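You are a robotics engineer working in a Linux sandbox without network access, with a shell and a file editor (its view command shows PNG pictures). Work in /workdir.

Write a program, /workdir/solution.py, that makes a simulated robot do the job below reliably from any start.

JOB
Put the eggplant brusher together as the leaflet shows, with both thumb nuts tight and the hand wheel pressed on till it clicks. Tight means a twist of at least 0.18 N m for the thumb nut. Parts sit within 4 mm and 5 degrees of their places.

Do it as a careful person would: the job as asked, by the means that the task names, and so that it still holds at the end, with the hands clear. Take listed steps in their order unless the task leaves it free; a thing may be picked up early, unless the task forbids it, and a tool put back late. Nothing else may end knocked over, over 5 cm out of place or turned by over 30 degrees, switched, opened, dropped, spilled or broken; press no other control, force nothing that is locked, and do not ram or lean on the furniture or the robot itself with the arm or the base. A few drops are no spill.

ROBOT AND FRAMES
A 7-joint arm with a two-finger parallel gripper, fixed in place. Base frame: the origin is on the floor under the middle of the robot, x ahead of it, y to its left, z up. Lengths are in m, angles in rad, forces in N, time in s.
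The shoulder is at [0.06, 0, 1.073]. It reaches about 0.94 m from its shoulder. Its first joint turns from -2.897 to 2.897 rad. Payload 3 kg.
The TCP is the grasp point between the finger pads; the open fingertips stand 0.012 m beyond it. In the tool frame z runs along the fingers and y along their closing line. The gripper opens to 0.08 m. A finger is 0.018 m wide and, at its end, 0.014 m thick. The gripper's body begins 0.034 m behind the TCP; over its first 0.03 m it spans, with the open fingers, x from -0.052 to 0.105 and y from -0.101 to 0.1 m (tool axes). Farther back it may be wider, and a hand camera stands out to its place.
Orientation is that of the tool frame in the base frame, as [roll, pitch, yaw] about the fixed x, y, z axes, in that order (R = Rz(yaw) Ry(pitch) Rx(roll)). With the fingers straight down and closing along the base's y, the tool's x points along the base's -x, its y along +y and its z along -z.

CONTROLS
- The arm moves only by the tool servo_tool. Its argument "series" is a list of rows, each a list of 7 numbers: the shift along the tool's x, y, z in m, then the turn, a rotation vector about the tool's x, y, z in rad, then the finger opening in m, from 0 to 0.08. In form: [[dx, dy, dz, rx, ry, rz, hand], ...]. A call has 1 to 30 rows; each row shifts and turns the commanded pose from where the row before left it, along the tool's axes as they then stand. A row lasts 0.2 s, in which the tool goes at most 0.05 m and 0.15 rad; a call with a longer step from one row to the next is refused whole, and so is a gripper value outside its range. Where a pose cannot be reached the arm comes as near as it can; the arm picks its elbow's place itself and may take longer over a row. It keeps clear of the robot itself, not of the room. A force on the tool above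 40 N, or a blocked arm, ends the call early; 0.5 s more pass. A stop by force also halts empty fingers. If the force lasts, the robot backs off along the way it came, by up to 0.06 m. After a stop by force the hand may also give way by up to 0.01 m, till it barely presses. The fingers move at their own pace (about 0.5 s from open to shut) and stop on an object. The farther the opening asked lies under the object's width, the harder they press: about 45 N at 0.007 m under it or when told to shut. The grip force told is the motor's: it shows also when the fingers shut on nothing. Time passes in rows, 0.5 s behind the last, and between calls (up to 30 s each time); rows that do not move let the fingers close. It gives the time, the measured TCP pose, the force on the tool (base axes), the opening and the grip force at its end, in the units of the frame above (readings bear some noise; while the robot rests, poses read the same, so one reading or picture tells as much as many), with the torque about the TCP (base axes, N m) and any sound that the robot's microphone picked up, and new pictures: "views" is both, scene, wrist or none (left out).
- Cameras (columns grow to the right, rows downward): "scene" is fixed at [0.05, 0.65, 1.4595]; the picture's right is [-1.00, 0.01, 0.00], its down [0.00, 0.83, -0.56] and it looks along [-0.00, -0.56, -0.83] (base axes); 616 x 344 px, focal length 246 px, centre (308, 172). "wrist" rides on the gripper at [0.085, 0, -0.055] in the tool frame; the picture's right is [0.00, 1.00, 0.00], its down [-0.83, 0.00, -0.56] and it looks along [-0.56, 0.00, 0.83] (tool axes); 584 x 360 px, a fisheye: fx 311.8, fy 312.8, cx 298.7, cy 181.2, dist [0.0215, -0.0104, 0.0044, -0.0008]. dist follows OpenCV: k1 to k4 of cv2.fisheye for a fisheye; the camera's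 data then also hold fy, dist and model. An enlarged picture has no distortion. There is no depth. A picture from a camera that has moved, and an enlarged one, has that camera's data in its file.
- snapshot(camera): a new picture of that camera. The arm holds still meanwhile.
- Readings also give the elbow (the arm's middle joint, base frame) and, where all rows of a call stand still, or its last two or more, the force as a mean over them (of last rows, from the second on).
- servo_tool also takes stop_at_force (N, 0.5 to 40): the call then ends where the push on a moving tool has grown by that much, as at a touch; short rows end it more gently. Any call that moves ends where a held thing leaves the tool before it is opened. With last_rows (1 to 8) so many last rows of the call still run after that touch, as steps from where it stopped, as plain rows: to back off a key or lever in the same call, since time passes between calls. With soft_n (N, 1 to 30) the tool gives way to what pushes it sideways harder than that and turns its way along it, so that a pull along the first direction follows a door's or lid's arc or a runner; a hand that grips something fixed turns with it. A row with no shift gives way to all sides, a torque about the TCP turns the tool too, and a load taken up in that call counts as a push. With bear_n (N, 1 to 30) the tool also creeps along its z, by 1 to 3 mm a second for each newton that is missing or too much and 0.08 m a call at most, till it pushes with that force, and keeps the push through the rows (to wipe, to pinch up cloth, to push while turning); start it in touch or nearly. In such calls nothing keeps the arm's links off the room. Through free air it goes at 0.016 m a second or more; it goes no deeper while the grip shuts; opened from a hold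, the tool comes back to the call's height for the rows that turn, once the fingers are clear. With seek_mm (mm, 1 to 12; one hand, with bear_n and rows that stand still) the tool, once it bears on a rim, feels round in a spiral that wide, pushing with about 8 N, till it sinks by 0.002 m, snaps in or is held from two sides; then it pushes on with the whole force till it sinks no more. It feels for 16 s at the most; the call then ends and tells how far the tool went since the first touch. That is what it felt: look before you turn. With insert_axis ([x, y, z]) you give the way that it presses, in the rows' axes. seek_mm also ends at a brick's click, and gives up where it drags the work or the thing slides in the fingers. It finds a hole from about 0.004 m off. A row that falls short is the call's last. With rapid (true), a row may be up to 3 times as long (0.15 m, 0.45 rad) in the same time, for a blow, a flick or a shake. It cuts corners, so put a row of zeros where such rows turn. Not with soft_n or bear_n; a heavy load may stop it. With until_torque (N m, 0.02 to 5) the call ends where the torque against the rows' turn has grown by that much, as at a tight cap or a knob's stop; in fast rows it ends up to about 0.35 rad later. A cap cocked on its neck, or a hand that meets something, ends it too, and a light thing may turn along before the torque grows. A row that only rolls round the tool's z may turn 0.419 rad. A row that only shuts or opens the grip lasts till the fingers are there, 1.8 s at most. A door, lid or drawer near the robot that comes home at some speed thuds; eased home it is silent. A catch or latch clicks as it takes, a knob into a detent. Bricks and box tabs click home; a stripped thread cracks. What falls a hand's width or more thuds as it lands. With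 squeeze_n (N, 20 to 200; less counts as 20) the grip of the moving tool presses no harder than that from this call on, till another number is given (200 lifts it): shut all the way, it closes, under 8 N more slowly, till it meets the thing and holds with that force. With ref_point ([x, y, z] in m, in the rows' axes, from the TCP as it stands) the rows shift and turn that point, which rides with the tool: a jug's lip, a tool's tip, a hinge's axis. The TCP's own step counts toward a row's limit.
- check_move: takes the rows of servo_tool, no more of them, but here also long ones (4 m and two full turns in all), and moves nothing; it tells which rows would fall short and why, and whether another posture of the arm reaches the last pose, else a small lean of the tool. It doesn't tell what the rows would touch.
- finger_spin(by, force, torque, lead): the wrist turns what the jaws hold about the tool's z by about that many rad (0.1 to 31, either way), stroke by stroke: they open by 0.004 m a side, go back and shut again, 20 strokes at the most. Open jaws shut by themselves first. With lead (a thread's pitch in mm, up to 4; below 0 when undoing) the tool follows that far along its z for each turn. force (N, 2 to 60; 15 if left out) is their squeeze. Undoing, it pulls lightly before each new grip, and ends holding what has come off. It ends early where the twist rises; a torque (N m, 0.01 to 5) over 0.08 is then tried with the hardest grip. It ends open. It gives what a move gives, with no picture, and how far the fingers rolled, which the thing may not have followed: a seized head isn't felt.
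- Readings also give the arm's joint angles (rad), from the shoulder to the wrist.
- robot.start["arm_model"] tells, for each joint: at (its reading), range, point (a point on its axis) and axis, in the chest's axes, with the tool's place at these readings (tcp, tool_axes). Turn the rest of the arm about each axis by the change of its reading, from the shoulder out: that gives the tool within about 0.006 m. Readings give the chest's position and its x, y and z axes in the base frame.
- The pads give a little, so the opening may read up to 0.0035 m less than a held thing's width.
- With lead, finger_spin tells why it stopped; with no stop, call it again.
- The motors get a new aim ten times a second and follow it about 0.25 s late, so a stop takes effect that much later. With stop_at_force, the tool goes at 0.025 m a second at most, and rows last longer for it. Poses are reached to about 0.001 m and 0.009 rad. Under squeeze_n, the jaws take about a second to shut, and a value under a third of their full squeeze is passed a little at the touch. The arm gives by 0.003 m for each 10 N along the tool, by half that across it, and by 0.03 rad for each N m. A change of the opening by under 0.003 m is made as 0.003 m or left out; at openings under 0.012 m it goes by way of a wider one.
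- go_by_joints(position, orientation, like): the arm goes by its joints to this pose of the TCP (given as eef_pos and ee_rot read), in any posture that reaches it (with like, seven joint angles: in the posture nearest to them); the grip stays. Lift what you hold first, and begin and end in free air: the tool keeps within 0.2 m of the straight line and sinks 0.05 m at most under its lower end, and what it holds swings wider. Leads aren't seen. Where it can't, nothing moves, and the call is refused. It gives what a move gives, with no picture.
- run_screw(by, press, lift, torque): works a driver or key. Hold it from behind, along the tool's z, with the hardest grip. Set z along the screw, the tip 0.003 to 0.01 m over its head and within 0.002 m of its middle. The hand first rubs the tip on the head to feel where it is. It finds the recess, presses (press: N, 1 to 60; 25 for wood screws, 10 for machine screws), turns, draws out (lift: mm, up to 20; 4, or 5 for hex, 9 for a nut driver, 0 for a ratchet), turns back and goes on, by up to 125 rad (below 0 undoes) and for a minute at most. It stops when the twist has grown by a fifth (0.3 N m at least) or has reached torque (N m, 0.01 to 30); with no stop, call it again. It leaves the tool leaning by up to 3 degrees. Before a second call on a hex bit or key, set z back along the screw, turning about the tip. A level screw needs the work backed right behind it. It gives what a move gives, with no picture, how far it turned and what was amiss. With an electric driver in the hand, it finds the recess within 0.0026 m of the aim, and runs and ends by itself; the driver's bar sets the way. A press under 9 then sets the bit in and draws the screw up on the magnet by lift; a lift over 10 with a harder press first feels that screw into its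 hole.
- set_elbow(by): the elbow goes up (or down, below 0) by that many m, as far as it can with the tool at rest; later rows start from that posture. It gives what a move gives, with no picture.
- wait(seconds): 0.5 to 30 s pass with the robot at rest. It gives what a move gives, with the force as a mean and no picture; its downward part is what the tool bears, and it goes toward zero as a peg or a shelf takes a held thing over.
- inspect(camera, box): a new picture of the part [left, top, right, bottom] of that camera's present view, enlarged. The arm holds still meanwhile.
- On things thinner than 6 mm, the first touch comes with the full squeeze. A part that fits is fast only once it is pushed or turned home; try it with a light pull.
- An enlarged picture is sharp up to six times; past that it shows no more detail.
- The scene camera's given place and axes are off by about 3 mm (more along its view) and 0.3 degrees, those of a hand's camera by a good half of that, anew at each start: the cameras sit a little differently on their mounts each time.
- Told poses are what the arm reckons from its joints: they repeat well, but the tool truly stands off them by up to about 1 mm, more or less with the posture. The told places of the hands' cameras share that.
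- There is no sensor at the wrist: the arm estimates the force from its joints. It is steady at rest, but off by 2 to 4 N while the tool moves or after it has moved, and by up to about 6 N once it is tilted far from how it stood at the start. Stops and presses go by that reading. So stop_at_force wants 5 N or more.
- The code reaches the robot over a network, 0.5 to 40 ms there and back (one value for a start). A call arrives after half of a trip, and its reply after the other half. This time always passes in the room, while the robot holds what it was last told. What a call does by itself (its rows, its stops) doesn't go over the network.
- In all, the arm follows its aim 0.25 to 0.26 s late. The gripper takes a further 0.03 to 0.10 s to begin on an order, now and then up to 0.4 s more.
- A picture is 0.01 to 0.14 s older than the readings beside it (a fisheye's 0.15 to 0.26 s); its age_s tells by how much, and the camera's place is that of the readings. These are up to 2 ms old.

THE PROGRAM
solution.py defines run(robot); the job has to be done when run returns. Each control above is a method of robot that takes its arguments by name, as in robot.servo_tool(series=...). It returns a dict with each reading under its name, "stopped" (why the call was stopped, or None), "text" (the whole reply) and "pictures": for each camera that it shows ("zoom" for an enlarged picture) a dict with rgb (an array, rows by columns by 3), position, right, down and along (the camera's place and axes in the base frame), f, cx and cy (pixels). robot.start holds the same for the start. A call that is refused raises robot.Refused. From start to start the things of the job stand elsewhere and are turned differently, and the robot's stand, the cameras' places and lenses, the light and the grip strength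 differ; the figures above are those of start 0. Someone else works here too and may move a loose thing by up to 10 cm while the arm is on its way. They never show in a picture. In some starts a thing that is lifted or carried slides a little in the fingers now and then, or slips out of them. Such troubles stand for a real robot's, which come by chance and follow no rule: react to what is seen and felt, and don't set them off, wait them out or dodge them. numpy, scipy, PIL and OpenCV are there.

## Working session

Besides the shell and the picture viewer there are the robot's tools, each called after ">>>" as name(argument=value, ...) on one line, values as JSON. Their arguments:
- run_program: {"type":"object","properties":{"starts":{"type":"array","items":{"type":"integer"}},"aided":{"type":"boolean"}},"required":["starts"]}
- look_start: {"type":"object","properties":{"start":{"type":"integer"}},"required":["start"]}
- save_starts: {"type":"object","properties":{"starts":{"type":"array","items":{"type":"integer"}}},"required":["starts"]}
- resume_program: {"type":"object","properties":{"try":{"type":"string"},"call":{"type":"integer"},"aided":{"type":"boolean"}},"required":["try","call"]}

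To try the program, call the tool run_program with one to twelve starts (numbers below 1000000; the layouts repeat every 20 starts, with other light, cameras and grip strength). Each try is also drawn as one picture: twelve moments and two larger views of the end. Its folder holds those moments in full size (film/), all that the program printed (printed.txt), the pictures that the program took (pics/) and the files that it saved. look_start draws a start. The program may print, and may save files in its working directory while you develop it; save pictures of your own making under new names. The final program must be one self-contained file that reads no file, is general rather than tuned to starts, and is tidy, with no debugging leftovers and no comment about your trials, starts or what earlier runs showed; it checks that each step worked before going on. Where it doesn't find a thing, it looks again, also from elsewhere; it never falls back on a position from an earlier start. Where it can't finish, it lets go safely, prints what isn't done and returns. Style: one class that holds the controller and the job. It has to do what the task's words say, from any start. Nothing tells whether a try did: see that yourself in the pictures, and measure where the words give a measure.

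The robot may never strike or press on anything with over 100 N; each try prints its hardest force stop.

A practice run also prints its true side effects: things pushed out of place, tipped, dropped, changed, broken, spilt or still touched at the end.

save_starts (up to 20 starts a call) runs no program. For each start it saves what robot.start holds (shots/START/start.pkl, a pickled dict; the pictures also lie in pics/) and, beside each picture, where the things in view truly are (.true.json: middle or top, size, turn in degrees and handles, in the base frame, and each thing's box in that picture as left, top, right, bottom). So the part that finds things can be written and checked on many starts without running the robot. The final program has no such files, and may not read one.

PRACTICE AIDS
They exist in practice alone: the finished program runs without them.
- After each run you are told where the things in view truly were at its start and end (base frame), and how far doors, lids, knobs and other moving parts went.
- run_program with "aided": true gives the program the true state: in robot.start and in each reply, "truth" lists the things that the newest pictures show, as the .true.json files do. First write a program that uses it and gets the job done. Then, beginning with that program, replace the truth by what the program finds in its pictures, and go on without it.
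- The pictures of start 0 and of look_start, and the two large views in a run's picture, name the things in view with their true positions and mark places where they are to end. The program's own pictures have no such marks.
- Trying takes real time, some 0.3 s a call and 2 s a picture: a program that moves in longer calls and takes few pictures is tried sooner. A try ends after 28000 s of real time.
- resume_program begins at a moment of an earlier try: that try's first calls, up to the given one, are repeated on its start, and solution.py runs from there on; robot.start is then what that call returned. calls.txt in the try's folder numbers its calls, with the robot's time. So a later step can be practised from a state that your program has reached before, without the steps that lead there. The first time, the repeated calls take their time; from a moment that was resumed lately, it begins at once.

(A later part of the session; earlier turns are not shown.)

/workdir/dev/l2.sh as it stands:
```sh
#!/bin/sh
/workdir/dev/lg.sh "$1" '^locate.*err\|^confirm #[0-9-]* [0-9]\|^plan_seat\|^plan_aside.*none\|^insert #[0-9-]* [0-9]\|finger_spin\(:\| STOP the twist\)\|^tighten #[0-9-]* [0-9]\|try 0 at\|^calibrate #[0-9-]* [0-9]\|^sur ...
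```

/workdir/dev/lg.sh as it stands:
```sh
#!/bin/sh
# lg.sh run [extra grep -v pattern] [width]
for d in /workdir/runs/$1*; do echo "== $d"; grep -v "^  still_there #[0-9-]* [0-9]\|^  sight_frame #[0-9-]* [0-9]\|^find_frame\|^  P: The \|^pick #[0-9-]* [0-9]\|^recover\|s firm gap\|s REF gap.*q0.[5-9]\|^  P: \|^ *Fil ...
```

```bash
cd /workdir && ls runs | tail -8 && dev/l2.sh 031 200 | head -150
```

```text
029_start245
030_start244
031_start247
031_start248
031_start249
031_start250
031_start251
031_start252
== /workdir/runs/031_start247
plan_drag #152-152 way [-25. 76. 0.] lean 0 cost -20
plan_drag #198-198 way [-49. 10. 0.] lean 12 cost -39
plan_drag #215-215 way [ 8. 80. 0.] lean 0 cost -35
plan_aside #232-232 keeper cost 244 lean 51/45 at [ -8. -10. 14.] margin 12.0/8.0
plan_aside #258-258 keeper cost 69 lean 45/45 at [ 0. 6. 20.] margin 12.0/8.0
 #270 servo_tool STOP stopped in row 6: the held thing left the tool; the commanded pose is now the measured one
set_down #269-270 SETBACK the keeper slipped out of the fingers
--- left keeper try 1 at #272
plan_aside #289-289 keeper cost 249 lean 45/45 at [-8. 10. 14.] margin 5.0/8.0
plan_aside #315-315 keeper cost 74 lean 60/30 at [ 0. 14. 20.] margin 12.0/8.0
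calls 540 cpu 85
== /workdir/runs/031_start248
 #180 servo_tool: the tool went since the first touch: [-0.0003, -0.0003, -0.0264]
plan_drag #230-230 way [-53. 38. 0.] lean 0 cost -11
--- left thumb nut try 1 at #279
--- left thumb nut try 2 at #286
--- left thumb nut try 3 at #293
--- left thumb nut try 4 at #300
--- left thumb nut try 5 at #307
calls 314 cpu 83
== /workdir/runs/031_start249
 #4 go_by_joints REFUSED it found no way there; nothing moved
 #5 servo_tool: out of reach, approached as far as the arm can: row 7 (row 7: the arm would meet the robot's body; short by 0.04 m and 0.087 rad)
plan_drag #156-156 way [-77. 56. 0.] lean 0 cost -33
 #186 servo_tool: the tool went since the first touch: [-0.0006, -0.0005, -0.0264]
plan_drag #204-204 way [-32. -14. 0.] lean 0 cost -41
 #283 servo_tool: the tool went since the first touch: [-0.0033, -0.0021, 0.0]
 check_hold #317-319 SLID gap 24.2 [0.6 0.7 0.9 | -0.1 -0.3 0.0] q0.96 d71
calls 420 cpu 60
== /workdir/runs/031_start250
 check_hold #53-55 SLID gap 2.6 [-0.8 -0.1 -1.2 | -0.9 0.0 0.1] q0.97 d9
 check_hold #57-59 SLID gap 2.4 [-0.3 0.2 6.0 | 0.7 0.1 -0.0] q0.95 d10
plan_drag #150-150 way [-11. 109. 0.] lean 0 cost -2
plan_drag #196-196 way [-11. 109. 0.] lean 0 cost -17
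plan_aside #213-213 keeper cost 56 lean 0/0 at [ 0. 30. 20.] margin 5.0/8.0
plan_aside #271-271 nut cost 61 lean 9/45 at [-6. -1. 16.] margin 12.0/8.0
plan_aside #319-319 nut cost 19 lean 8/8 at [-1. -0. 19.] margin 12.0/8.0
 #330 servo_tool STOP stopped in row 7: the held thing left the tool; the commanded pose is now the measured one
--- left thumb nut try 1 at #332
plan_aside #349-349 nut cost 19 lean 8/8 at [-1. -0. 19.] margin 12.0/8.0
 check_hold #477-479 SLID gap 5.0 [-0.4 0.1 3.2 | -0.2 -1.6 -0.1] q0.54 d110
calls 494 cpu 75
== /workdir/runs/031_start251
plan_aside #149-149 keeper cost 59 lean 14/15 at [ 0. 38. 20.] margin 12.0/8.0
plan_aside #195-195 keeper cost 59 lean 15/15 at [ 0. 38. 20.] margin 12.0/8.0
plan_drag #254-254 way [ 33. -37. 0.] lean 12 cost -22
plan_aside #303-303 nut cost 63 lean 30/30 at [ 4. -2. 18.] margin 12.0/8.0
calls 449 cpu 67
== /workdir/runs/031_start252
plan_aside #153-153 keeper cost 38 lean 2/8 at [ 0. 30. 20.] margin 12.0/8.0
plan_drag #231-231 way [ 16. -12. 0.] lean 0 cost -14
plan_drag #279-279 way [ 32. -14. 0.] lean 0 cost -20
 check_hold #304-306 REF gap 24.6 [-1.3 0.6 1.0 | 0.1 -0.7 0.0] q1.00 d70
 #319 servo_tool: the tool went since the first touch: [-0.0002, -0.0001, -0.0085]
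--- splash guard try 1 at #393
--- splash guard try 2 at #422
--- splash guard try 3 at #451
--- splash guard try 4 at #480
--- splash guard try 5 at #509
calls 543 cpu 82
```

```bash
cd /workdir && wc -l dev/a_geometry.py dev/b_parts.py dev/c_vision.py dev/d_job.py && cat dev/a_geometry.py dev/b_parts.py
```

```text
  171 dev/a_geometry.py
  198 dev/b_parts.py
  416 dev/c_vision.py
 1025 dev/d_job.py
 1810 total
"""Assembles the eggplant brusher: pan, brushes, keepers, thumb nuts, hand wheel, splash guard.

Every thing is found by its colour and outline in the hand camera's pictures and then measured by
fitting its edges. Grips are chosen against a block model of the hand and of what stands around.
Drawings of the parts are in mm and degrees; all else is in m and rad.
"""
from itertools import product
from types import SimpleNamespace as Bag

import cv2
import numpy as np
from scipy.spatial.transform import Rotation

MM = 1e-3
UP = np.array([0.0, 0.0, 1.0])
DOWN = np.diag([-1.0, 1.0, -1.0])  # the tool's axes with the fingers straight down
MOST_LEAN = 62  # degrees by which the fingers may be off plumb
inv = np.linalg.inv
norm = np.linalg.norm


# ---------------------------------------------------------------- geometry

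def turn(vector):
    return Rotation.from_rotvec(vector).as_matrix()


def turn_vector(R):
    return Rotation.from_matrix(R).as_rotvec()


def angles(x=0, y=0, z=0):
    """A turn in degrees about x, then y, then z."""
    return Rotation.from_euler("xyz", [x, y, z], degrees=True).as_matrix()


def pose(point=(0, 0, 0), R=np.eye(3)):
    T = np.eye(4)
    T[:3, :3], T[:3, 3] = R, point
    return T


def drawn(x, y, z, R=np.eye(3)):
    """A pose given in mm."""
    return pose(np.array([x, y, z]) * MM, R)


def shifted(T, by):
    T = T.copy()
    T[..., :3, 3] += by
    return T


def blend(A, B, share):
    """The pose at a share of the straight way from one pose to another."""
    swing = turn_vector(A[:3, :3].T @ B[:3, :3]) * np.clip(share, 0, 1)
    return pose(A[:3, 3] + share * (B[:3, 3] - A[:3, 3]), A[:3, :3] @ turn(swing))


def apply(T, points):
    return np.asarray(points) @ T[:3, :3].T + T[:3, 3]


def unit(v):
    return v / np.maximum(norm(v, axis=-1, keepdims=True), 1e-12)


def lean(T):
    """By how many degrees the fingers of a tool pose are off plumb."""
    return np.degrees(np.arccos(np.clip(-T[..., 2, 2], -1, 1)))


def hull(points):
    return cv2.convexHull(np.float32(points[:, :2]))[:, 0]


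def within(outline, points, margin):
    """Which points lie inside a convex outline, seen from above, by more than a margin."""
    sides = unit(np.roll(outline, -1, 0) - outline)
    inward = np.c_[-sides[:, 1], sides[:, 0]]
    return (points[..., :2] @ inward.T - (outline * inward).sum(1)).min(-1) > margin


def prism(outline, z0, z1, R=np.eye(3)):
    """A convex solid; each edge holds its two ends and the normals of its two faces."""
    n = len(outline)
    low, high = (np.c_[np.array(outline, float), np.full(n, z)] * MM @ R.T for z in (z0, z1))
    following = np.roll(np.arange(n), -1)
    up = np.tile(R[:, 2], (n, 1))
    side = unit(np.cross(low[following] - low, up))
    normals = np.vstack([side, -up[:1], up[:1]])
    edges = np.concatenate([np.stack([low, low[following], side, -up], 1),
                            np.stack([high, high[following], side, up], 1),
                            np.stack([low[following], high[following], side, side[following]], 1)])
    return Bag(corners=np.vstack([low, high]), normals=normals, edges=edges,
               offsets=(normals * np.vstack([low, low[:1], high[:1]])).sum(1))


def box(x0, x1, y0, y1, z0, z1):
    (x0, x1), (y0, y1) = sorted((x0, x1)), sorted((y0, y1))
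    return prism([(x0, y0), (x1, y0), (x1, y1), (x0, y1)], z0, z1)


def cylinder(radius, z0, z1, R=np.eye(3), centre=(0, 0), sides=24):
    a = np.arange(sides) * 2 * np.pi / sides
    return prism(np.c_[np.cos(a), np.sin(a)] * radius + centre, z0, z1, R)


def hole(radius, z, facing, R=np.eye(3)):
    """The edges of a hole's rim in a face that looks along +z or -z."""
    edges = cylinder(radius, z - 1, z, R, sides=16).edges[16:32]
    edges[:, 2], edges[:, 3] = 0, R[:, 2] * facing
    return edges


def blocks(rows):
    """Boxes for collision and sight tests, from rows of x, y and z ranges."""
    spans = np.array(rows, float).reshape(-1, 3, 2) * MM
    return Bag(centres=spans.mean(2), halves=np.abs(spans[..., 1] - spans[..., 0]) / 2,
               axes=np.tile(np.eye(3), (len(spans), 1, 1)))


def gather(items):
    """One set of blocks from (blocks, pose) pairs."""
    return Bag(centres=np.vstack([apply(T, b.centres) for b, T in items]),
               halves=np.vstack([b.halves for b, _ in items]),
               axes=np.concatenate([T[:3, :3] @ b.axes for b, T in items]))


def block_corners(b):
    signs = np.array(list(product((-1, 1), repeat=3)))
    return b.centres[:, None] + (signs * b.halves[:, None]) @ b.axes.transpose(0, 2, 1)


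def clearance(poses, body, around):
    """For each pose of a body its distance from the blocks around, up to 0.03; below 0 it overlaps."""
    R = np.einsum("nji,mjk->nmki", poses[:, :3, :3], around.axes)
    offset = np.einsum("nji,nmj->nmi", poses[:, :3, :3], around.centres - poses[:, None, :3, 3])
    between = offset[:, :, None] - body.centres
    spread = np.abs(R)
    gaps = np.maximum(
        (np.abs(between) - body.halves - np.einsum("nmki,mk->nmi", spread, around.halves)[:, :, None]).max(3),
        (np.abs(between @ R.swapaxes(2, 3)) - body.halves @ spread.swapaxes(2, 3) - around.halves[:, None]).max(3))
    n, m, k = np.nonzero(gaps < 0.01)
    edgewise = unit(np.cross(np.eye(3)[None, :, None], R[n, m][:, None]).reshape(-1, 9, 3))
    more = (np.abs(edgewise @ between[n, m, k][..., None]) - np.abs(edgewise) @ body.halves[k][..., None]
            - np.abs(edgewise @ R[n, m].swapaxes(1, 2)) @ around.halves[m][..., None])[..., 0]
    gaps[n, m, k] = np.maximum(gaps[n, m, k], np.where(norm(edgewise, axis=2) > 0.5, more, -1).max(1))
    return np.minimum(gaps.min((1, 2)), 0.03)


def behind_blocks(around, points, eye):
    """Which points the blocks hide from the eye."""
    start = np.einsum("nmi,mij->nmj", points[:, None] - around.centres, around.axes)
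    way = np.einsum("ni,mij->nmj", eye - points, around.axes)
    way[np.abs(way) < 1e-9] = 1e-9
    slack = np.sign(way) * np.maximum(around.halves - 0.3 * MM, 0.1 * MM)
    enter, leave = ((-slack - start) / way).max(2), ((slack - start) / way).min(2)
    return (np.minimum(leave, 0.95) > np.maximum(enter, 0.005)).any(1)


def behind_solids(solids, points, eye):
    """Which points the convex solids hide from the eye."""
    hidden = np.zeros(len(points), bool)
    for solid in solids:
        way = (eye - points) @ solid.normals.T
        way[np.abs(way) < 1e-9] = 1e-9
        t = (solid.offsets - 0.15 * MM - points @ solid.normals.T) / way
        hidden |= np.where(way > 0, t, 1).min(1) > np.maximum(np.where(way < 0, t, 0).max(1), 0)
    return hidden


# ---------------------------------------------------------------- the hand and the parts

def fingers(opening):
    half = opening / MM / 2
    return [row for s in (1, -1) for row in ((-9, 9, s * half, s * (half + 14), -10, 12),
                                             (-10, 10, s * (half + 4), s * (half + 21), -20, -10),
                                             (-11, 11, s * (half + 8), s * (half + 27), -36, -20))]


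def hand(opening):
    return blocks(fingers(opening) + [(-20, 20, -102, 102, -115, -35), (-53, -20, -17, 17, -90, -45),
                                      (20, 75, -7, 7, -105, -68), (72, 111, -16, 16, -92, -48),
                                      (-50, 50, -50, 50, -260, -95)])


def grips(width, points, headings, base=np.eye(3), back=0):
    """Grips on a part: at each (x, y, z, cost), closing along each heading, swung round the closing line.

    back: how far the TCP stays short of the point, along the fingers.
    """
    swings = [0, 8, -8] + [s * a for a in range(15, 180, 15) for s in (1, -1)] + [180]
    turns = [base @ angles(z=heading) @ angles(y=swing) @ DOWN for heading, swing in product(headings, swings)]
    return [(drawn(x, y, z, R) @ drawn(0, 0, -back), cost, width * MM) for (x, y, z, cost), R in product(points, turns)]


def part(colour, painted, bulk, spacing, steel=(), holes=(), rests=(np.eye(3),), yaws=180, axis=None, twin=None,
         holds=(), crisp_from=-99, steady=0, fewest=1):
    """A kind of thing: its solids (painted in its colour, or bare steel), its blocks and its edge points.

    spacing, fewest: how far apart its edge points are, and how many the shortest edge has.
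    rests: the ways it can lie, best first. axis: 0 or 2 if it is round about its x or z.
    twin: the turn that makes it look almost the same. holds: its grips.
    crisp_from: the height under which its edges are too rounded to measure by.
    steady: from how many degrees of tilt it falls back onto its rest.
    """
    solids = list(painted) + list(steel)
    samples, bare = [], []
    for owner, edges in [(s, s.edges) for s in solids] + [(None, h) for h in holes]:
        for a, b, first, second in edges:
            n = max(fewest, int(norm(b - a) / (spacing * MM)))
            points = a + (np.arange(n)[:, None] + 0.5) / n * (b - a)
            points = points[points[:, 2] > crisp_from * MM]
            for other in solids:
                if owner is not None and other is not owner:
                    points = points[(other.offsets - points @ other.normals.T).min(1) < -0.4 * MM]
            samples += [(p, unit(b - a), first, second) for p in points]
            bare += [any(owner is s for s in steel)] * len(points)
    points, tangents, first, second = np.array(samples).transpose(1, 0, 2)
    corners = np.vstack([s.corners for s in solids])
    low, high = corners.min(0), corners.max(0)
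    return Bag(colour=colour, colours={colour}, solids=solids, painted=painted, blocks=blocks(bulk), corners=corners,
               middle=(low + high) / 2, size=(high - low).max(), height=(high - low)[2],
               rests=rests, steady=steady, yaws=yaws, axis=axis, twin=twin, points=points, tangents=tangents, bare=np.array(bare),
               first=first, second=second, sharp=(first * second).sum(1) < 0.7,
               grips=np.array([g[0] for g in holds]), costs=np.array([g[1] for g in holds], float),
               widths=np.array([g[2] for g in holds]))


def joined(kind, other, at):
    """How a kind of thing looks with another one seated on it."""
    def placed(solids):
        return [Bag(corners=apply(at, s.corners), normals=s.normals @ R.T, offsets=s.offsets + s.normals @ R.T @ at[:3, 3])
                for s in solids]

    R = at[:3, :3]
    whole = Bag(**vars(kind))
    whole.colours = kind.colours | other.colours
    whole.solids, whole.painted = kind.solids + placed(other.solids), kind.painted + placed(other.painted)
    added = dict(points=apply(at, other.points), tangents=other.tangents @ R.T, first=other.first @ R.T,
                 second=other.second @ R.T, sharp=other.sharp, bare=np.ones_like(other.bare))
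    for name, rows in added.items():
        setattr(whole, name, np.concatenate([getattr(kind, name), rows]))
    return whole


def frame_part():
    solids, bulk = [box(-96, 96, -70, 70, 0, 10)], [(-96, 96, -70, 70, 0, 10)]
    for s in (1, -1):
        solids += [box(s * 78, s * 96, -70, 55.5, 10, 55), box(s * 78, s * 96, 55.5, 70, 10, 30),
                   box(s * 84, s * 96, 55.5, 64.5, 30, 74), box(s * 78, s * 96, 64.5, 70, 30, 74)]
        solids += [box(s * 78, s * 96, a, b, 55, 74) for a, b in ((-70, -35.7), (-22.3, 22.3), (35.7, 55.5))]
        solids += [box(s * 93, s * 96, y - 6.7, y + 6.7, 55, 74) for y in (-29, 29) if (s, y) != (1, -29)]
        bulk += [(s * 78, s * 96, -70, 70, 0, 74), (s * 84, s * 90, -3, 3, 74, 102), (-50, 50, s * 46, s * 50, 10, 14)]
    studs = [cylinder(3, 74, 102, centre=(x, 0), sides=12) for x in (87, -87)]
    holds = grips(18, [(x, y, 70, 0) for x in (87, -87) for y in (-59, 0, 61)], (90, 270))
    return part("green", solids, bulk, 3, steel=studs, twin=pose(R=angles(z=180)), crisp_from=1, holds=holds)


def pan_part():
    outline = [(70, -41), (70, 41), (66.5, 44.5), (-66.5, 44.5), (-70, 41), (-70, -41), (-66.5, -44.5), (66.5, -44.5)]
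    bulk = [(-70.5, 70.5, -44.5, 44.5, 0, 1)]
    holds = []
    for s in (1, -1):
        bulk += [(-70.5, 70.5, s * 43.5, s * 44.5, 0, 22), (s * 69.5, s * 70.5, -44.5, 44.5, 0, 22)]
        holds += grips(3, [(x, s * 44, z, abs(x) / 2 + 3 * (z - 17)) for x in (0, 15, -15, 30, -30, 45, -45)
                           for z in (17, 20)], (0, 180))
        holds += grips(3, [(s * 70, y, 19, 25 + abs(y) / 2) for y in (0, 20, -20)], (90, 270))
    return part("white", [prism(outline, 0, 22)], bulk, 2, holds=holds, crisp_from=21.5)


def brush_part(colour, end):
    driven = end > 107
    steel = [cylinder(5, -92, end, ALONG_X, sides=16)] + [cylinder(8, 97.5, 107.5, ALONG_X, sides=16)] * driven
    bulk = [(-72, 72, -y, y, -z, z) for y, z in ((20.7, 6), (18.5, 12), (12, 18.5), (6, 20.7))]
    points = [(x, 0, z, abs(x) / 2 + z - 3) for x in (0, 15, -15, 30, -30, 45, -45) for z in (3, 6)]
    holds = [g for roll in (0, 10, -10, 20, -20, 30, -30) for g in grips(
        41, [(*angles(x=roll) @ p[:3], p[3]) for p in points], (0, 180), base=angles(x=roll))]
    return part(colour, [cylinder(20.7, -72, 72, ALONG_X)], bulk + [(-92, end, -5, 5, -5, 5)], 3, steel=steel,
                axis=0, twin=pose(R=angles(z=180)) if driven else None, holds=holds)


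def keeper_part():
    bulk = [(-9, 9, -45, 45, 8, 20), (-5, 5, 24.2, 33.8, 0, 8), (-5, 5, -33.8, -24.2, 0, 8)]
    along = (0, 6, -6, 14, -14, 22, -22, 30, -30, 38, -38)
    holds = grips(18, [(0, y, z, abs(y) + 2 * abs(z - 20.5)) for y in along for z in (10, 16, 20.5)], (90, 270))
    holds += grips(18, [(0, y, 4, 20 + abs(y)) for y in along[:7]], (90, 270))
    holds += grips(12, [(x, y, 14, 20) for x in (8, -8) for y in (0, 10, -10)], (0, 180), base=angles(x=90))
    return part("dark", [box(*row) for row in bulk], bulk, 1.5, yaws=360, holes=[hole(4, 20, 1), hole(4, 8, -1)],
                rests=(np.eye(3), angles(x=90), angles(y=90), angles(y=180)),
                twin=drawn(0, 0, 28, angles(y=180)), holds=holds)


def nut_part():
    bulk = [(-13.3, 13.3, -6, 6, 4, 16), (-6, 6, -13.3, 13.3, 4, 16), (-10, 10, -10, 10, 4, 16), (-7, 7, -7, 7, 0, 4)]
    holds = [g for z, back, cost in ((10, 6, 0), (10, 9, 8), (5, 9, 20))
             for g in grips(26.5, [(0, 0, z, cost)], range(0, 360, 10), back=back)]
    return part("brass", [cylinder(13.2, 4, 16), cylinder(8, 0, 4)], bulk, 1.5, yaws=360, axis=2, holds=holds,
                rests=(np.eye(3), angles(y=90), angles(y=180), angles(y=45)),
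                steady=15, holes=[hole(3.3, 16, 1), hole(3.3, 0, -1)], twin=drawn(0, 0, 20, angles(y=180)))


def wheel_part():
    bulk = [(0, 19, -y, y, -z, z) for y, z in ((27, 9), (23.5, 16), (16, 23.5), (9, 27))]
    holds = [g for roll, (x, back, cost) in product(range(0, 360, 15), ((9, 2, 0), (13, 2, 5), (5, 2, 5), (13, 6, 15), (5, 6, 15)))
             for g in grips(53.5, [(x, 0, 0, cost)], (0, 180), angles(x=roll), back)]
    return part("red", [cylinder(26.8, 0, 16, ALONG_X, sides=32), cylinder(24, 16, 19, ALONG_X, sides=32)], bulk, 2,
                rests=(np.eye(3), angles(y=-90), angles(y=90)), yaws=360, holes=[hole(5.1, 0, -1, ALONG_X)],
                axis=0, twin=drawn(19, 0, 0, angles(z=180)), holds=holds, steady=8)


def guard_part():
    bulk = [(-83, 83, -2.5, 2.5, 0, 85)]
    holds = [g for side, heading in ((-1, 0), (1, 180)) for g in grips(  # off its middle, the camera sees one end whole
        5, [(side * x, 0, z, abs(x - 35) / 2 + z - 72) for x in range(-65, 66, 20) for z in (72, 79)], [heading])]
    return part("orange", [box(-82.6, 82.6, -2.45, 2.45, 0.3, 84.7)], bulk, 4, fewest=20,
                rests=(np.eye(3), angles(x=90)), holds=holds)


def plain_part(colour, bulk):
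    return part(colour, [box(*bulk[0])], bulk, 5)


ALONG_X = np.array([[0.0, 0, 1], [1, 0, 0], [0, 1, 0]])
PARTS = {
    "frame": frame_part(),
    "guard": guard_part(),
    "wheel": wheel_part(),
    "drive brush": brush_part("yellow", 122.5),
    "short brush": brush_part("white", 92),
    "pan": pan_part(),
    "keeper": keeper_part(),
    "nut": nut_part(),
    "board": plain_part("wood", [(-165, 165, -47, 47, 0, 8), (-15, 95, 23, 39, 0, 24), (115, 145, -28, 20, 0, 18)]),
    "packet": plain_part("print", [(-26, 26, -40, 40, 0, 18)]),
}
WRIST = blocks([(-80, 80, -80, 80, -75, 75)])
LEAFLET = plain_part("any", [(-215, 215, 0, 6, 0, 315)])
ROLLER_REST = plain_part("wood", [(-75, 75, -58, 58, 0, 13)])


def seat(name, kind, point, turns, depth, way=(0, 0, -1), slant=MOST_LEAN, slack=4):
    """A place on the frame: the poses that a part may take there, and the way and depth by which it goes in.

    slant: how far the fingers may be off plumb there. slack: how far short the hand may bring it.
    """
    return Bag(name=name, kind=PARTS[kind], poses=np.array([drawn(*point, R) for R in turns]),
               depth=depth * MM, way=np.array(way, float), entry=np.array(way) * -(depth + 8) * MM,
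               slant=slant, slack=slack * MM)


EITHER_WAY = [angles(z=0), angles(z=180)]
ROLLED = [angles(x=a) for a in range(-40, 41, 10)]
ANY_HEADING = [angles(z=a) for a in range(0, 360, 30)]
SEATS = [
    seat("dirt pan", "pan", (0, 0, 10), EITHER_WAY, 6, slack=6),
    seat("drive brush", "drive brush", (0, -29, 60), ROLLED, 19),
    seat("short brush", "short brush", (0, 29, 60), [a @ b for a, b in product(EITHER_WAY, ROLLED)], 19),
    seat("right keeper", "keeper", (87, 0, 66), EITHER_WAY, 28, slack=6),
    seat("left keeper", "keeper", (-87, 0, 66), EITHER_WAY, 28, slack=6),
    seat("right thumb nut", "nut", (87, 0, 86), ANY_HEADING, 16, slant=4, slack=11),
    seat("left thumb nut", "nut", (-87, 0, 86), ANY_HEADING, 16, slant=4, slack=11),
    seat("hand wheel", "wheel", (107.5, -29, 60), [angles(x=a) for a in range(0, 360, 15)], 15, (-1, 0, 0), slack=10),
    seat("splash guard", "guard", (0, 60, 30), EITHER_WAY, 44, slack=6),
]
KIT = ["frame", "guard", "board", "wheel", "drive brush", "short brush", "pan", "keeper", "keeper", "nut", "nut",
       "packet", "packet"]
```

```bash
cd /workdir && sed -n 1,520p dev/d_job.py
```

```text
# ---------------------------------------------------------------- the controller and the job

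USUAL_BENCH = 0.74  # only where the search begins; the height is then measured
TRAVEL = 0.15  # the hand and its load cross the bench this high
ELBOW_BEND = 0.74  # the elbow is never asked to stretch straighter than this
TRIES = 6
PITCH = 1.0  # mm, of the studs
TWIST = 0.3  # N m, safely above what counts as tight
FRAME_DRAG = 0.095  # the radius at which the bench's friction acts on the frame


class Setback(Exception):
    """A step went wrong in a way that a new look and another try may mend."""


class Assembler:
    def __init__(self, robot):
        self.robot = robot
        self.state = robot.start
        self.aim = self.tool
        self.opening = min(self.state["finger_gap"], 0.08)
        self.arm = robot.start["arm_model"]
        self.chest = np.array(robot.start["chest position"])
        self.shoulder = self.chest + self.arm["point"][1]
        self.lens = robot.start["pictures"]["wrist"]
        axes = np.array([self.lens["right"], self.lens["down"], self.lens["along"]]).T
        self.camera = inv(self.tool) @ pose(self.lens["position"], turn(turn_vector(axes)))
        self.facing = np.degrees(np.arctan2(*(self.tool[:3, 3] - self.shoulder)[1::-1]))
        self.mount = np.eye(4)
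        self.gains = None
        self.bench = USUAL_BENCH
        self.centre = None
        self.outline = None
        self.things = [Bag(name=name, kind=PARTS[name], T=None, seat=None, home=None, dropped=False, trail=[])
                       for name in KIT]
        self.frame, self.guard, self.board = self.things[:3]
        self.leaflet = Bag(name="leaflet", kind=LEAFLET, T=None)
        self.fixtures = []
        self.area = None
        self.tries = 0
        self.held = None
        self.hold = None
        self.clicked = False

    # ------------------------------------------------------------ moving the arm

    @property
    def tool(self):
        return pose(self.state["eef_pos"], Rotation.from_euler("xyz", self.state["ee_rot"]).as_matrix())

    def call(self, control, **arguments):
        self.state = getattr(self.robot, control)(**arguments)
        self.clicked |= any(sound in str(self.state.get("heard")) for sound in ("snap", "click"))
        if self.held and self.state["finger_gap"] < self.hold.gap - min(0.004, 0.6 * self.hold.gap):
            self.aim = self.tool
            self.lose_hold()
        return self.state["stopped"]

    def lose_hold(self):
        thing, self.held = self.held, None
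        thing.T, thing.dropped = None, True
        raise Setback(f"the {thing.name} slipped out of the fingers")

    def follow(self, targets, step=0.04, **options):
        """Moves the tool straight from pose to pose; tells why it stopped, if it did."""
        path = []
        for start, target in zip([self.aim, *targets], targets):
            way, swing = target[:3, 3] - start[:3, 3], turn_vector(start[:3, :3].T @ target[:3, :3])
            count = int(max(norm(way) / step, norm(swing) / 0.13)) + 1
            path += [blend(start, target, (i + 1) / count) for i in range(count)]
        for first in range(0, len(path), 30):
            rows = []
            for T in path[first:first + 30]:
                change = inv(self.aim) @ T
                row = np.round(np.r_[change[:3, 3], turn_vector(change[:3, :3])], 4)
                self.aim = self.aim @ pose(row[:3], turn(row[3:]))
                rows.append(row.tolist() + [self.opening])
            stopped = self.call("servo_tool", series=rows, **options)
            if stopped or "bear_n" in options:
                self.aim = self.tool
            if stopped:
                return stopped
        return None

    def glide(self, target, **options):
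        """Moves the tool straight to a pose; tells whether it got there without a stop."""
        start = self.aim
        stopped = self.follow([target], **options)
        if stopped and "row's line" in stopped:
            way = target[:3, 3] - start[:3, 3]
            self.aim = blend(start, target, (self.tool[:3, 3] - start[:3, 3]) @ way / max(way @ way, 1e-9))
        return not stopped

    def move(self, target, **options):
        if not self.glide(target, **options):
            raise Setback("the hand was stopped on its way")
        if norm(self.tool[:3, 3] - target[:3, 3]) > 0.012:
            self.aim = self.tool
            raise Setback("the hand fell short of its aim")

    def creep(self, target):
        """A move close to things, which ends at a touch."""
        self.move(target, step=0.005, stop_at_force=9)

    def settle(self):
        """Lets the arm come to rest in free air; if it stands off its aim, the next move makes up for that."""
        self.call("wait", seconds=0.5)
        if norm(self.tool[:3, 3] - self.aim[:3, 3]) > 0.8 * MM:
            self.aim = pose(self.tool[:3, 3], self.aim[:3, :3])
        if norm(turn_vector(self.tool[:3, :3].T @ self.aim[:3, :3])) > 0.012:
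            self.aim = pose(self.aim[:3, 3], self.tool[:3, :3])

    def set_opening(self, opening):
        self.opening = float(np.clip(opening, 0, 0.08))
        self.call("servo_tool", series=[[0, 0, 0, 0, 0, 0, self.opening]] * 2)

    def raised(self, poses):
        """The poses lifted till the hand and its load are at the travelling height."""
        body = [(hand(0.08), np.eye(4))] + ([(self.held.kind.blocks, self.hold.T)] if self.held else [])
        lowest = (poses[..., 2, :3] @ block_corners(gather(body)).reshape(-1, 3).T).min(-1) + poses[..., 2, 3]
        return shifted(poses, np.maximum(self.bench + TRAVEL - lowest, 0)[..., None] * UP)

    def climb(self, start):
        """The way from a pose up to the travelling height; at full stretch the arm draws in as it goes."""
        above = self.raised(start)
        if self.reaches(above[None])[0]:
            return [above]
        inward = unit((self.shoulder - start[:3, 3]) * (1, 1, 0))
        rungs = np.array([[shifted(blend(start, above, share), back * inward) for back in np.arange(0, 0.1, 0.006)]
                          for share in (0.25, 0.5, 0.75, 1)])
        fine = self.reaches(rungs.reshape(-1, 4, 4)).reshape(4, -1)
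        return list(rungs[range(4), fine.argmax(1)])

    def rise(self):
        if self.raised(self.aim)[2, 3] > self.aim[2, 3] + 0.003:
            for T in self.climb(self.aim):
                self.move(T)

    def travel(self, target):
        """Up, across by the joints, and down to a pose."""
        self.rise()
        *below, above = self.climb(target)
        joints, _ = self.postures(above[None])
        try:
            stopped = self.call("go_by_joints", position=above[:3, 3].tolist(), like=joints[0].tolist(),
                                orientation=Rotation.from_matrix(above[:3, :3]).as_euler("xyz").tolist())
            self.aim = self.tool
        except self.robot.Refused:
            stopped = not self.glide(above)
        if stopped:
            raise Setback("the arm was stopped on its way across")
        if above[2, 3] > target[2, 3] + 0.002:
            for T in below[::-1] + [target]:
                self.move(T)

    def carry(self, target):
        """Takes the held thing straight across till it hovers over a pose, no higher than the things below call for."""
        joints, goal = np.array(self.state["joint angles"]), self.postures(target[None])[0][0]
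        way = target[:3, 3] - self.aim[:3, 3]
        shares = np.linspace(0, 1, 3 + int(max(norm(way) / 0.015, np.abs(goal - joints).max() / 0.12)))[:, None]
        path = self.kinematics(joints + shares * (goal - joints))[0]
        path[:, :3, 3] = self.aim[:3, 3] + shares * (way + 0.025 * UP)
        path[0], path[-1] = self.aim, shifted(target, 0.025 * UP)
        around = self.obstacles(path[:, :3, 3])
        lifts = np.zeros(len(path))
        for lift in np.arange(0, 0.2, 0.01):
            poses = shifted(path, lift * UP)
            lifts[(clearance(poses, hand(self.hold.gap), around) < 0.012)
                  | (clearance(poses @ self.hold.T, self.held.kind.blocks, around) < 0.012)] = lift + 0.01
        lifts = np.minimum(np.maximum.accumulate(np.r_[lifts[1:], 0].clip(lifts)),
                           np.maximum.accumulate(np.r_[0, lifts[:-1]].clip(lifts)[::-1])[::-1])
        path = shifted(path, lifts[:, None] * UP)
        if not self.reaches(path).all() or self.follow(path):
            self.travel(path[-1])

    def kinematics(self, joints):
        """Tool poses for rows of joint angles, with the joints' axes and points."""
        T = np.tile(pose(self.chest), (len(joints), 1, 1))
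        axes, points = [], []
        for i in range(7):
            axis, point = unit(np.array(self.arm["axis"][i])), np.array(self.arm["point"][i])
            axes.append(T[:, :3, :3] @ axis)
            points.append(T[:, :3, :3] @ point + T[:, :3, 3])
            step = np.tile(np.eye(4), (len(joints), 1, 1))
            step[:, :3, :3] = turn((joints[:, i, None] - self.arm["at"][i]) * axis)
            step[:, :3, 3] = point - step[:, :3, :3] @ point
            T = T @ step
        return T @ pose(self.arm["tcp"], np.array(self.arm["tool_axes"]).T), np.stack(axes, 1), np.stack(points, 1)

    def postures(self, poses):
        """Joint angles with the elbow up for some poses, and which of the poses they reach."""
        low, high = (np.array(self.arm["range"]) + (0.1, -0.1)).T
        low[3] = ELBOW_BEND
        wrist = poses[:, :3, 3] - 0.2 * poses[:, :3, 2] - self.shoulder
        joints = np.tile([0.0, 0.3, 0.0, 1.8, 0.0, 1.0, 0.0], (len(poses), 1))
        joints[:, 0] = np.arctan2(wrist[:, 1], wrist[:, 0])
        middle = (low[6] + high[6]) / 2
        heading = np.arctan2(-poses[:, 0, 1], poses[:, 1, 1])
        joints[:, 6] = (joints[:, 0] - heading - middle + np.pi) % (2 * np.pi) - np.pi + middle
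        for _ in range(30):
            T, axes, points = self.kinematics(joints)
            error = np.c_[poses[:, :3, 3] - T[:, :3, 3], 0.3 * turn_vector(poses[:, :3, :3] @ T[:, :3, :3].swapaxes(1, 2))]
            J = np.concatenate([np.cross(axes, T[:, None, :3, 3] - points), 0.3 * axes], 2)
            pull = J @ error[..., None]
            stuck = (joints <= low) & (pull[..., 0] < 0) | (joints >= high) & (pull[..., 0] > 0)
            damping = np.array([1, 1, 100, 1, 1, 1, 1]) * 1e-4 + stuck
            step = np.linalg.solve(J @ J.swapaxes(1, 2) + damping[:, None] * np.eye(7), pull)[..., 0]
            joints = np.clip(joints + step / np.maximum(np.abs(step).max(1, keepdims=True) / 0.4, 1), low, high)
        fine = norm(error, axis=1) < MM
        deep = fine & (points[:, 5, 2] < self.bench + 0.17)
        if deep.any():
            wrists = np.array([pose(point) for point in points[deep, 5]])
            fine[deep] = clearance(wrists, WRIST, self.obstacles(points[deep, 5])) > 0
        return joints, fine

    def reaches(self, *paths):
        """For stacks of poses of equal length: where all of them can be reached."""
        return self.postures(np.concatenate(paths))[1].reshape(len(paths), -1).all(0)

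    # ------------------------------------------------------------ what stands where

    def others(self, *but):
        """The things whose places are known, with the seated ones where the frame now has them."""
        for thing in self.things:
            if thing.seat:
                thing.T = None if self.frame.T is None else self.frame.T @ thing.home
        return [t for t in self.things + self.fixtures + [self.leaflet]
                if t.T is not None and t is not self.held and not any(t is b for b in but)]

    def carried(self, thing):
        """A thing, with the parts that are seated on it."""
        return [thing] + [t for t in self.things if t.seat and thing is self.frame]

    def beside(self, thing):
        return self.others(*self.carried(thing))

    def obstacles(self, near, *but):
        """The bench and the blocks within the hand's sweep of some points."""
        around = gather([(blocks([(-2000, 2000, -2000, 2000, -100, 0)]), pose(self.bench * UP))]
                        + [(t.kind.blocks, t.T) for t in self.others(*but)])
        close = norm(around.centres[:, None] - np.atleast_2d(near), axis=2).min(1) - norm(around.halves, axis=1) < 0.25
        return Bag(centres=around.centres[close], halves=around.halves[close], axes=around.axes[close])

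    def picture(self, point, half):
        """An enlarged picture from where the hand is, reaching about half a width round a point."""
        self.settle()
        x, y, z = apply(inv(self.tool @ self.camera), point)
        pixel = self.lens["f"] * np.arctan2(np.hypot(x, y), z) * unit(np.array([x, y])) + (self.lens["cx"], self.lens["cy"])
        size = np.array(self.lens["rgb"].shape[1::-1])
        side = np.clip(self.lens["f"] * np.arctan2(half, norm([x, y, z])), 25, size[1] / 2)
        pixel = np.clip(pixel, side, size - side)
        reply = self.robot.inspect(camera="wrist", box=[int(v) for v in np.r_[pixel - side, pixel + side]])
        picture = reply["pictures"]["zoom"]
        if self.gains is None:
            self.gains = white_balance(picture["rgb"])
        if self.gains is None:
            return None
        view = make_view(picture, self.gains, self.mount, gather([(blocks(fingers(self.state["finger_gap"])), self.tool)]))
        self.mark_field(view)
        return view

    def mark_field(self, view):
        """Marks the part of a view where loose things can be: the bench before the leaflet."""
        if self.outline is not None:
            pixels = np.stack(np.meshgrid(np.arange(0, view.shape[1], 4), np.arange(0, view.shape[0], 4)), -1)
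            field = self.on_bench(on_level(view, pixels, self.bench + 0.01), -0.01)
            view.field = cv2.resize(np.uint8(field), view.shape[::-1]) > 0
        if self.leaflet.T is not None:
            view.field &= ~paint(view.shape, outlines(view, LEAFLET, self.leaflet.T))

    def on_bench(self, points, margin):
        return within(self.outline, points, margin)

    def ground(self, thing):
        """The height of the bench under a thing, or of the board if the thing's middle is over that."""
        if self.board.T is not None:
            slab = apply(self.board.T, self.board.kind.corners)
            if within(hull(slab), apply(thing.T, thing.kind.middle), 0):
                return self.bench + self.board.kind.height
        return self.bench

    def viewpoints(self, points, distance, elevation, count, but=(), start=0):
        """Tool poses that see some points well and from different sides; start turns the first one (degrees)."""
        centre = points.mean(0)
        outward = np.degrees(np.arctan2(*(centre - self.shoulder)[1::-1]))
        options = np.array(list(product(range(-180, 180, 15), (0, 9, -9, 18, -18))), float)
        poses = []
        for heading, steeper in options:
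            R = angles(z=outward + heading) @ angles(y=min(elevation + steeper, 88) + 90) @ angles(z=90)
            poses.append(pose(centre - distance * R[:, 2], R @ angles(x=-5)) @ inv(self.camera))
        poses = np.array(poses)
        around = self.obstacles(centre + 0.1 * UP, *but)
        fine = self.reaches(poses, self.raised(poses)) & (clearance(poses, hand(0.08), around) > 0.025)
        if not fine.any():
            return []
        options, poses = options[fine], poses[fine]
        hidden = [behind_blocks(around, points, (T @ self.camera)[:3, 3]).mean() for T in poses]
        cost = 150 * np.array(hidden) + np.abs(options[:, 1])
        apart = np.abs((options[:, 0] - start - 75 * self.tries + 180) % 360 - 180)
        chosen = [np.argmin(cost + 0.2 * apart)]
        while len(chosen) < count:
            apart = np.abs((options[:, :1] - options[chosen, 0] + 180) % 360 - 180).min(1)
            chosen.append(np.argmin(cost + np.maximum(100 - apart, 0) + 0.1 * np.abs(options[:, 0])))
        return poses[sorted(set(chosen), key=lambda i: options[i, 0])]

    def look(self, points, half, distance, elevation, count=1, **choice):
        points = np.atleast_2d(points)
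        views = []
        for T in self.viewpoints(points, distance, elevation, count, **choice):
            self.travel(T)
            views.append(self.picture(points.mean(0), half))
        return [v for v in views if v]

    def look_at(self, thing, least=0.0):
        """Two close views of a thing from different sides; other ones at each try."""
        self.set_opening(0.08)
        return self.look(apply(thing.T, thing.kind.corners), max(thing.kind.size / 2 + 0.06, least), 0.3,
                         61 - 10 * (self.tries % 2), 2, but=self.carried(thing), start=50)

    def remeasure(self, thing, views, spread):
        others = self.beside(thing)
        maps = [shrink(v, thing.kind, others, apply(thing.T, thing.kind.corners)[:, 2].min()) for v in views]
        return measure(views, maps, thing.kind, thing.T, others, spread)

    def search(self, thing, views, heights, guess=None):
        """Looks for a thing in the views, at some heights over the bench; it is then known, or not."""
        flat = thing.name in ("frame", "board", "packet")
        find = detect(views, thing.kind, self.beside(thing), self.bench + (0 if flat else heights[0]),
                      LEVEL if flat else LOOSE, (0,) if flat else heights - heights[0], guess, 80 * thing.dropped)
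        thing.T = find.T if find and self.on_bench(apply(find.T, thing.kind.middle), -0.01) else None
        return thing.T is not None

    def update(self, views, *but):
        """Checks the loose things that the views show; tells whether one is not where it was."""
        gone = []
        for thing in self.things:
            if thing.T is None or thing.seat or any(thing is b for b in but):
                continue
            centre = apply(thing.T, thing.kind.middle)
            if not any(in_picture(v, project(v, centre), -thing.kind.size / 4 * pixels_per_m(v, centre)) for v in views):
                continue
            fit = self.remeasure(thing, views, STANDING if thing.name in ("frame", "board") else KNOWN)
            if fit.denied:
                gone.append(thing)
            elif fit.seen > 0.4 and fit.score > FOUND:
                thing.T = fit.T
        for thing in gone:
            thing.T = None
        return bool(gone)

    def find_frame(self):
        """Wide looks round the robot, till the frame shows with the bench round it."""
        ring = np.array([angles(z=a)[:, 0] * 0.135 for a in range(0, 360, 10)])
        for swing in (0, 40, -40, 80, -80, 120, -120):
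            outward = angles(z=self.facing + swing + 13 * self.tries)[:, 0]
            self.gains = None
            views = self.look((self.shoulder + 0.62 * outward) * (1, 1, 0) + self.bench * UP, 0.42, 0.62, 68)
            self.chart(views)
            find = detect(views, self.frame.kind, [], self.bench, (20, 20, 20, 0.1, 0.1, 10))
            self.outline = self.gains = None
            if find and find.score > 0.7 and has_colour(views, "bench", apply(find.T, ring)).mean() > 0.15:
                self.frame.T = find.T
                return views
        raise Setback("the frame is not in sight")

    def calibrate(self):
        """Measures the frame, the bench's height and the camera's mount together, from views all round and a touch."""
        kind = self.frame.kind
        views = self.look(apply(self.frame.T, kind.corners), 0.16, 0.36, 61, 4, but=[self.frame])
        find = detect(views, kind, [], self.frame.T[2, 3], (10, 10, 10, 0.1, 0.1, 10), np.arange(-0.06, 0.061, 0.006))
        if not find:
            self.frame.T = None
            raise Setback("the frame is not where it was")
        T = find.T
        for touched in (False, True):
            self.mount = np.eye(4)
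            for view in views:
                view.T = view.told
            T, quality = fit_edges(views, kind, T, T, (5, 5, 0.01 if touched else 5, 0.01, 0.01, 2), [],
                                   (6, 4, 3, 2, 1.5, 1, 0.7, 0.5, 0.5), self.mount)
            self.frame.T, self.bench = T, T[2, 3]
            if quality < 0.5:
                raise Setback("the views of the frame disagree")
            if not touched:
                T = shifted(T, self.touch_wall() * UP)

    def touch_wall(self):
        """Feels for the top of a wall of the frame; how far above the seen place it is."""
        spots = np.array([self.frame.T @ drawn(x, y, 87, angles(z=z) @ DOWN)
                          for x, y, z in product((87, -87), (-52, 44), (0, 180))])
        spots = spots[self.reaches(spots, self.raised(spots))]
        if not len(spots):
            raise Setback("the frame is out of reach")
        spot = min(spots, key=lambda T: norm(T[:3, 3] - self.shoulder))
        self.set_opening(0)
        self.travel(shifted(spot, 0.04 * UP))
        self.creep(shifted(spot, 0.007 * UP))
        touched = not self.glide(shifted(spot, -0.01 * UP), step=0.001, stop_at_force=6)
        above = self.tool[2, 3] - spot[2, 3]
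        self.rise()
        self.set_opening(0.08)
        if not touched:
            raise Setback("the frame's wall was not felt")
        return above

    def survey(self, wanted=()):
        """Overviews of the bench; finds whatever is not known, with more views while something wanted is missing."""
        self.set_opening(0.08)
        out = unit((self.centre - self.shoulder) * (1, 1, 0))
        rounds = [[(-0.08, -0.2, 0), (-0.08, 0, 0), (-0.08, 0.22, 0)],
                  [(-0.05, -0.12, 90), (-0.05, 0.14, -90)],
                  [(-0.22, -0.3, 0), (-0.22, 0.35, 0), (0.05, -0.38, 0), (0.05, 0.42, 0)]]
        views = []
        for stops in rounds:
            for ahead, left, side in stops:
                views += self.look(self.centre + ahead * out + left * np.cross(UP, out), 0.25, 0.5, 74, start=side)
            self.chart(views)
            self.update(views)
            for thing in self.things:
                if thing.T is None and not thing.seat:
                    if self.search(thing, views, np.arange(0, 0.1 if thing.dropped else 0.021, 0.004)):
                        self.take_note(thing, views)
            if all(t.T is not None for t in [self.frame, *wanted]):
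                return
        raise Setback("not found: " + ", ".join(t.name for t in [self.frame, *wanted] if t.T is None))

    def chart(self, views):
        """Adds what the views show of the bench top to its outline."""
        points = [bench_points(v, self.bench) for v in views] + [self.outline] * (self.outline is not None)
        if sum(map(len, points)) > 2:
            self.outline = hull(np.vstack(points))
        for view in views:
            self.mark_field(view)

    def take_note(self, thing, views):
        """What a newly found thing tells about its surroundings."""
        if thing is self.board:
            holder = self.centre if self.guard.T is None else self.guard.T[:3, 3]
            if apply(inv(thing.T), holder)[1] < 0:
                thing.T = thing.T @ pose(R=angles(z=180))
            back = thing.T[:3, 1] * np.sign(thing.T[:3, 1] @ (thing.T[:3, 3] - self.shoulder))
            edge = find_leaflet(views, self.centre, back)
            if edge is not None:
                self.leaflet.T = edge @ pose(R=angles(x=-30))
            for view in views:
                self.mark_field(view)
        elif thing.name == "short brush" and not self.fixtures:
            brushes = [t for t in self.things if t.name.endswith("brush") and t.T is not None]
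            centre = np.mean([t.T[:3, 3] for t in brushes], 0) * (1, 1, 0) + self.bench * UP
            yaw = np.degrees(np.arctan2(thing.T[1, 0], thing.T[0, 0]))
            self.fixtures.append(Bag(name="roller rest", kind=ROLLER_REST, T=pose(centre, angles(z=yaw))))

    def locate(self, thing):
        """Measures a thing and its neighbours from two sides."""
        kind = thing.kind
        low = apply(thing.T, kind.corners)[:, 2].min() - self.bench
        views = self.look_at(thing)
        moved = self.update(views, thing)
        if not self.search(thing, views, np.arange(max(low - 0.02, 0), max(low, 0) + 0.02, 0.002), thing.T):
            raise Setback(f"the {thing.name} is not where it was")
        level = levelled(kind, thing.T)
        if attitude_gap(kind, level, thing.T) < 3:
            sunk = max(self.ground(thing) - apply(level, kind.corners)[:, 2].min(), 0)
            thing.T = shifted(level, sunk * UP)
            thing.T = self.remeasure(thing, views, (2, 2, 0.1 if sunk else 1, 0.1, 0.1, 2)).T
        if moved:
            T = thing.T
            self.survey([thing])
            if norm(thing.T[:3, 3] - T[:3, 3]) > 0.005:
                raise Setback(f"the {thing.name} has been moved")
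            thing.T = T

    # ------------------------------------------------------------ choosing grips

    def room(self, poses, openings, around, ways=(np.zeros(3),)):
        """The hand's clearance at poses, backed off from them along its fingers, and shifted by other ways."""
        result = np.zeros(len(poses))
        for opening in np.unique(openings):
            some = poses[openings == opening]
            path = [shifted(some, -back * some[:, :3, 2]) for back in (0.012, 0.025)] + [shifted(some, w) for w in ways]
            result[openings == opening] = clearance(np.concatenate(path), hand(opening), around).reshape(len(path), -1).min(0)
        return result

    def screened(self, thing, tools):
        """At which poses of the tool other things stand between the hand camera and a part."""
        around = self.obstacles(thing.T[:3, 3], thing)
        points = apply(thing.T, thing.kind.middle) + 0.012 * np.array([[1, 0, 1], [-1, 0, 1], [0, 1, 1], [0, -1, 1]])
        return np.array([behind_blocks(around, points, eye).any() for eye in (tools @ self.camera)[:, :3, 3]])

    def pick_costs(self, thing, picks, widths):
        """What it costs to take a thing with the tool at each pose, and how far to open beyond its width."""
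        here = gather([(self.obstacles(thing.T[:3, 3], thing), np.eye(4)), (thing.kind.blocks, thing.T)])
        margins = np.array([0.012, 0.008, 0.005])
        costs = np.array([crowding(self.room(picks, widths + m, here), 0.0007) for m in margins])
        cost = costs.min(0)
        fine = np.flatnonzero(np.isfinite(cost))
        if len(fine):
            cost[fine] += 15 * self.screened(thing, picks[fine])
            cost[fine[~self.reaches(picks[fine], self.raised(picks[fine]))]] = np.inf
        return cost, margins[costs.argmin(0)]

    def put_costs(self, thing, puts, widths, entry):
        """What it costs to set a thing down with the tool at each pose, and how far to open beyond its width."""
        there = self.obstacles(puts[:, :3, 3], thing)
        margins = np.array([0.008, 0.0036])
        costs = np.array([crowding(self.room(puts, widths + m, there, (0 * entry, entry)), -0.0008) for m in margins])
        costs = costs / 2 + [[0], [3]]
        cost = costs.min(0)
        fine = np.flatnonzero(np.isfinite(cost))
        if len(fine):
            cost[fine[~self.reaches(puts[fine], shifted(puts[fine], entry), self.raised(puts[fine]))]] = np.inf
        return cost, margins[costs.argmin(0)]

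    def plan(self, thing, goals, extra, entry, slant=MOST_LEAN, tip=0):
        """The best grip and goal for a thing, which enters its goal from goal + entry; a held thing keeps its grip.

        tip: the thing is let go this many degrees off its goal, swung round the closing line, and settles by itself.
        """
        kind = thing.kind
```

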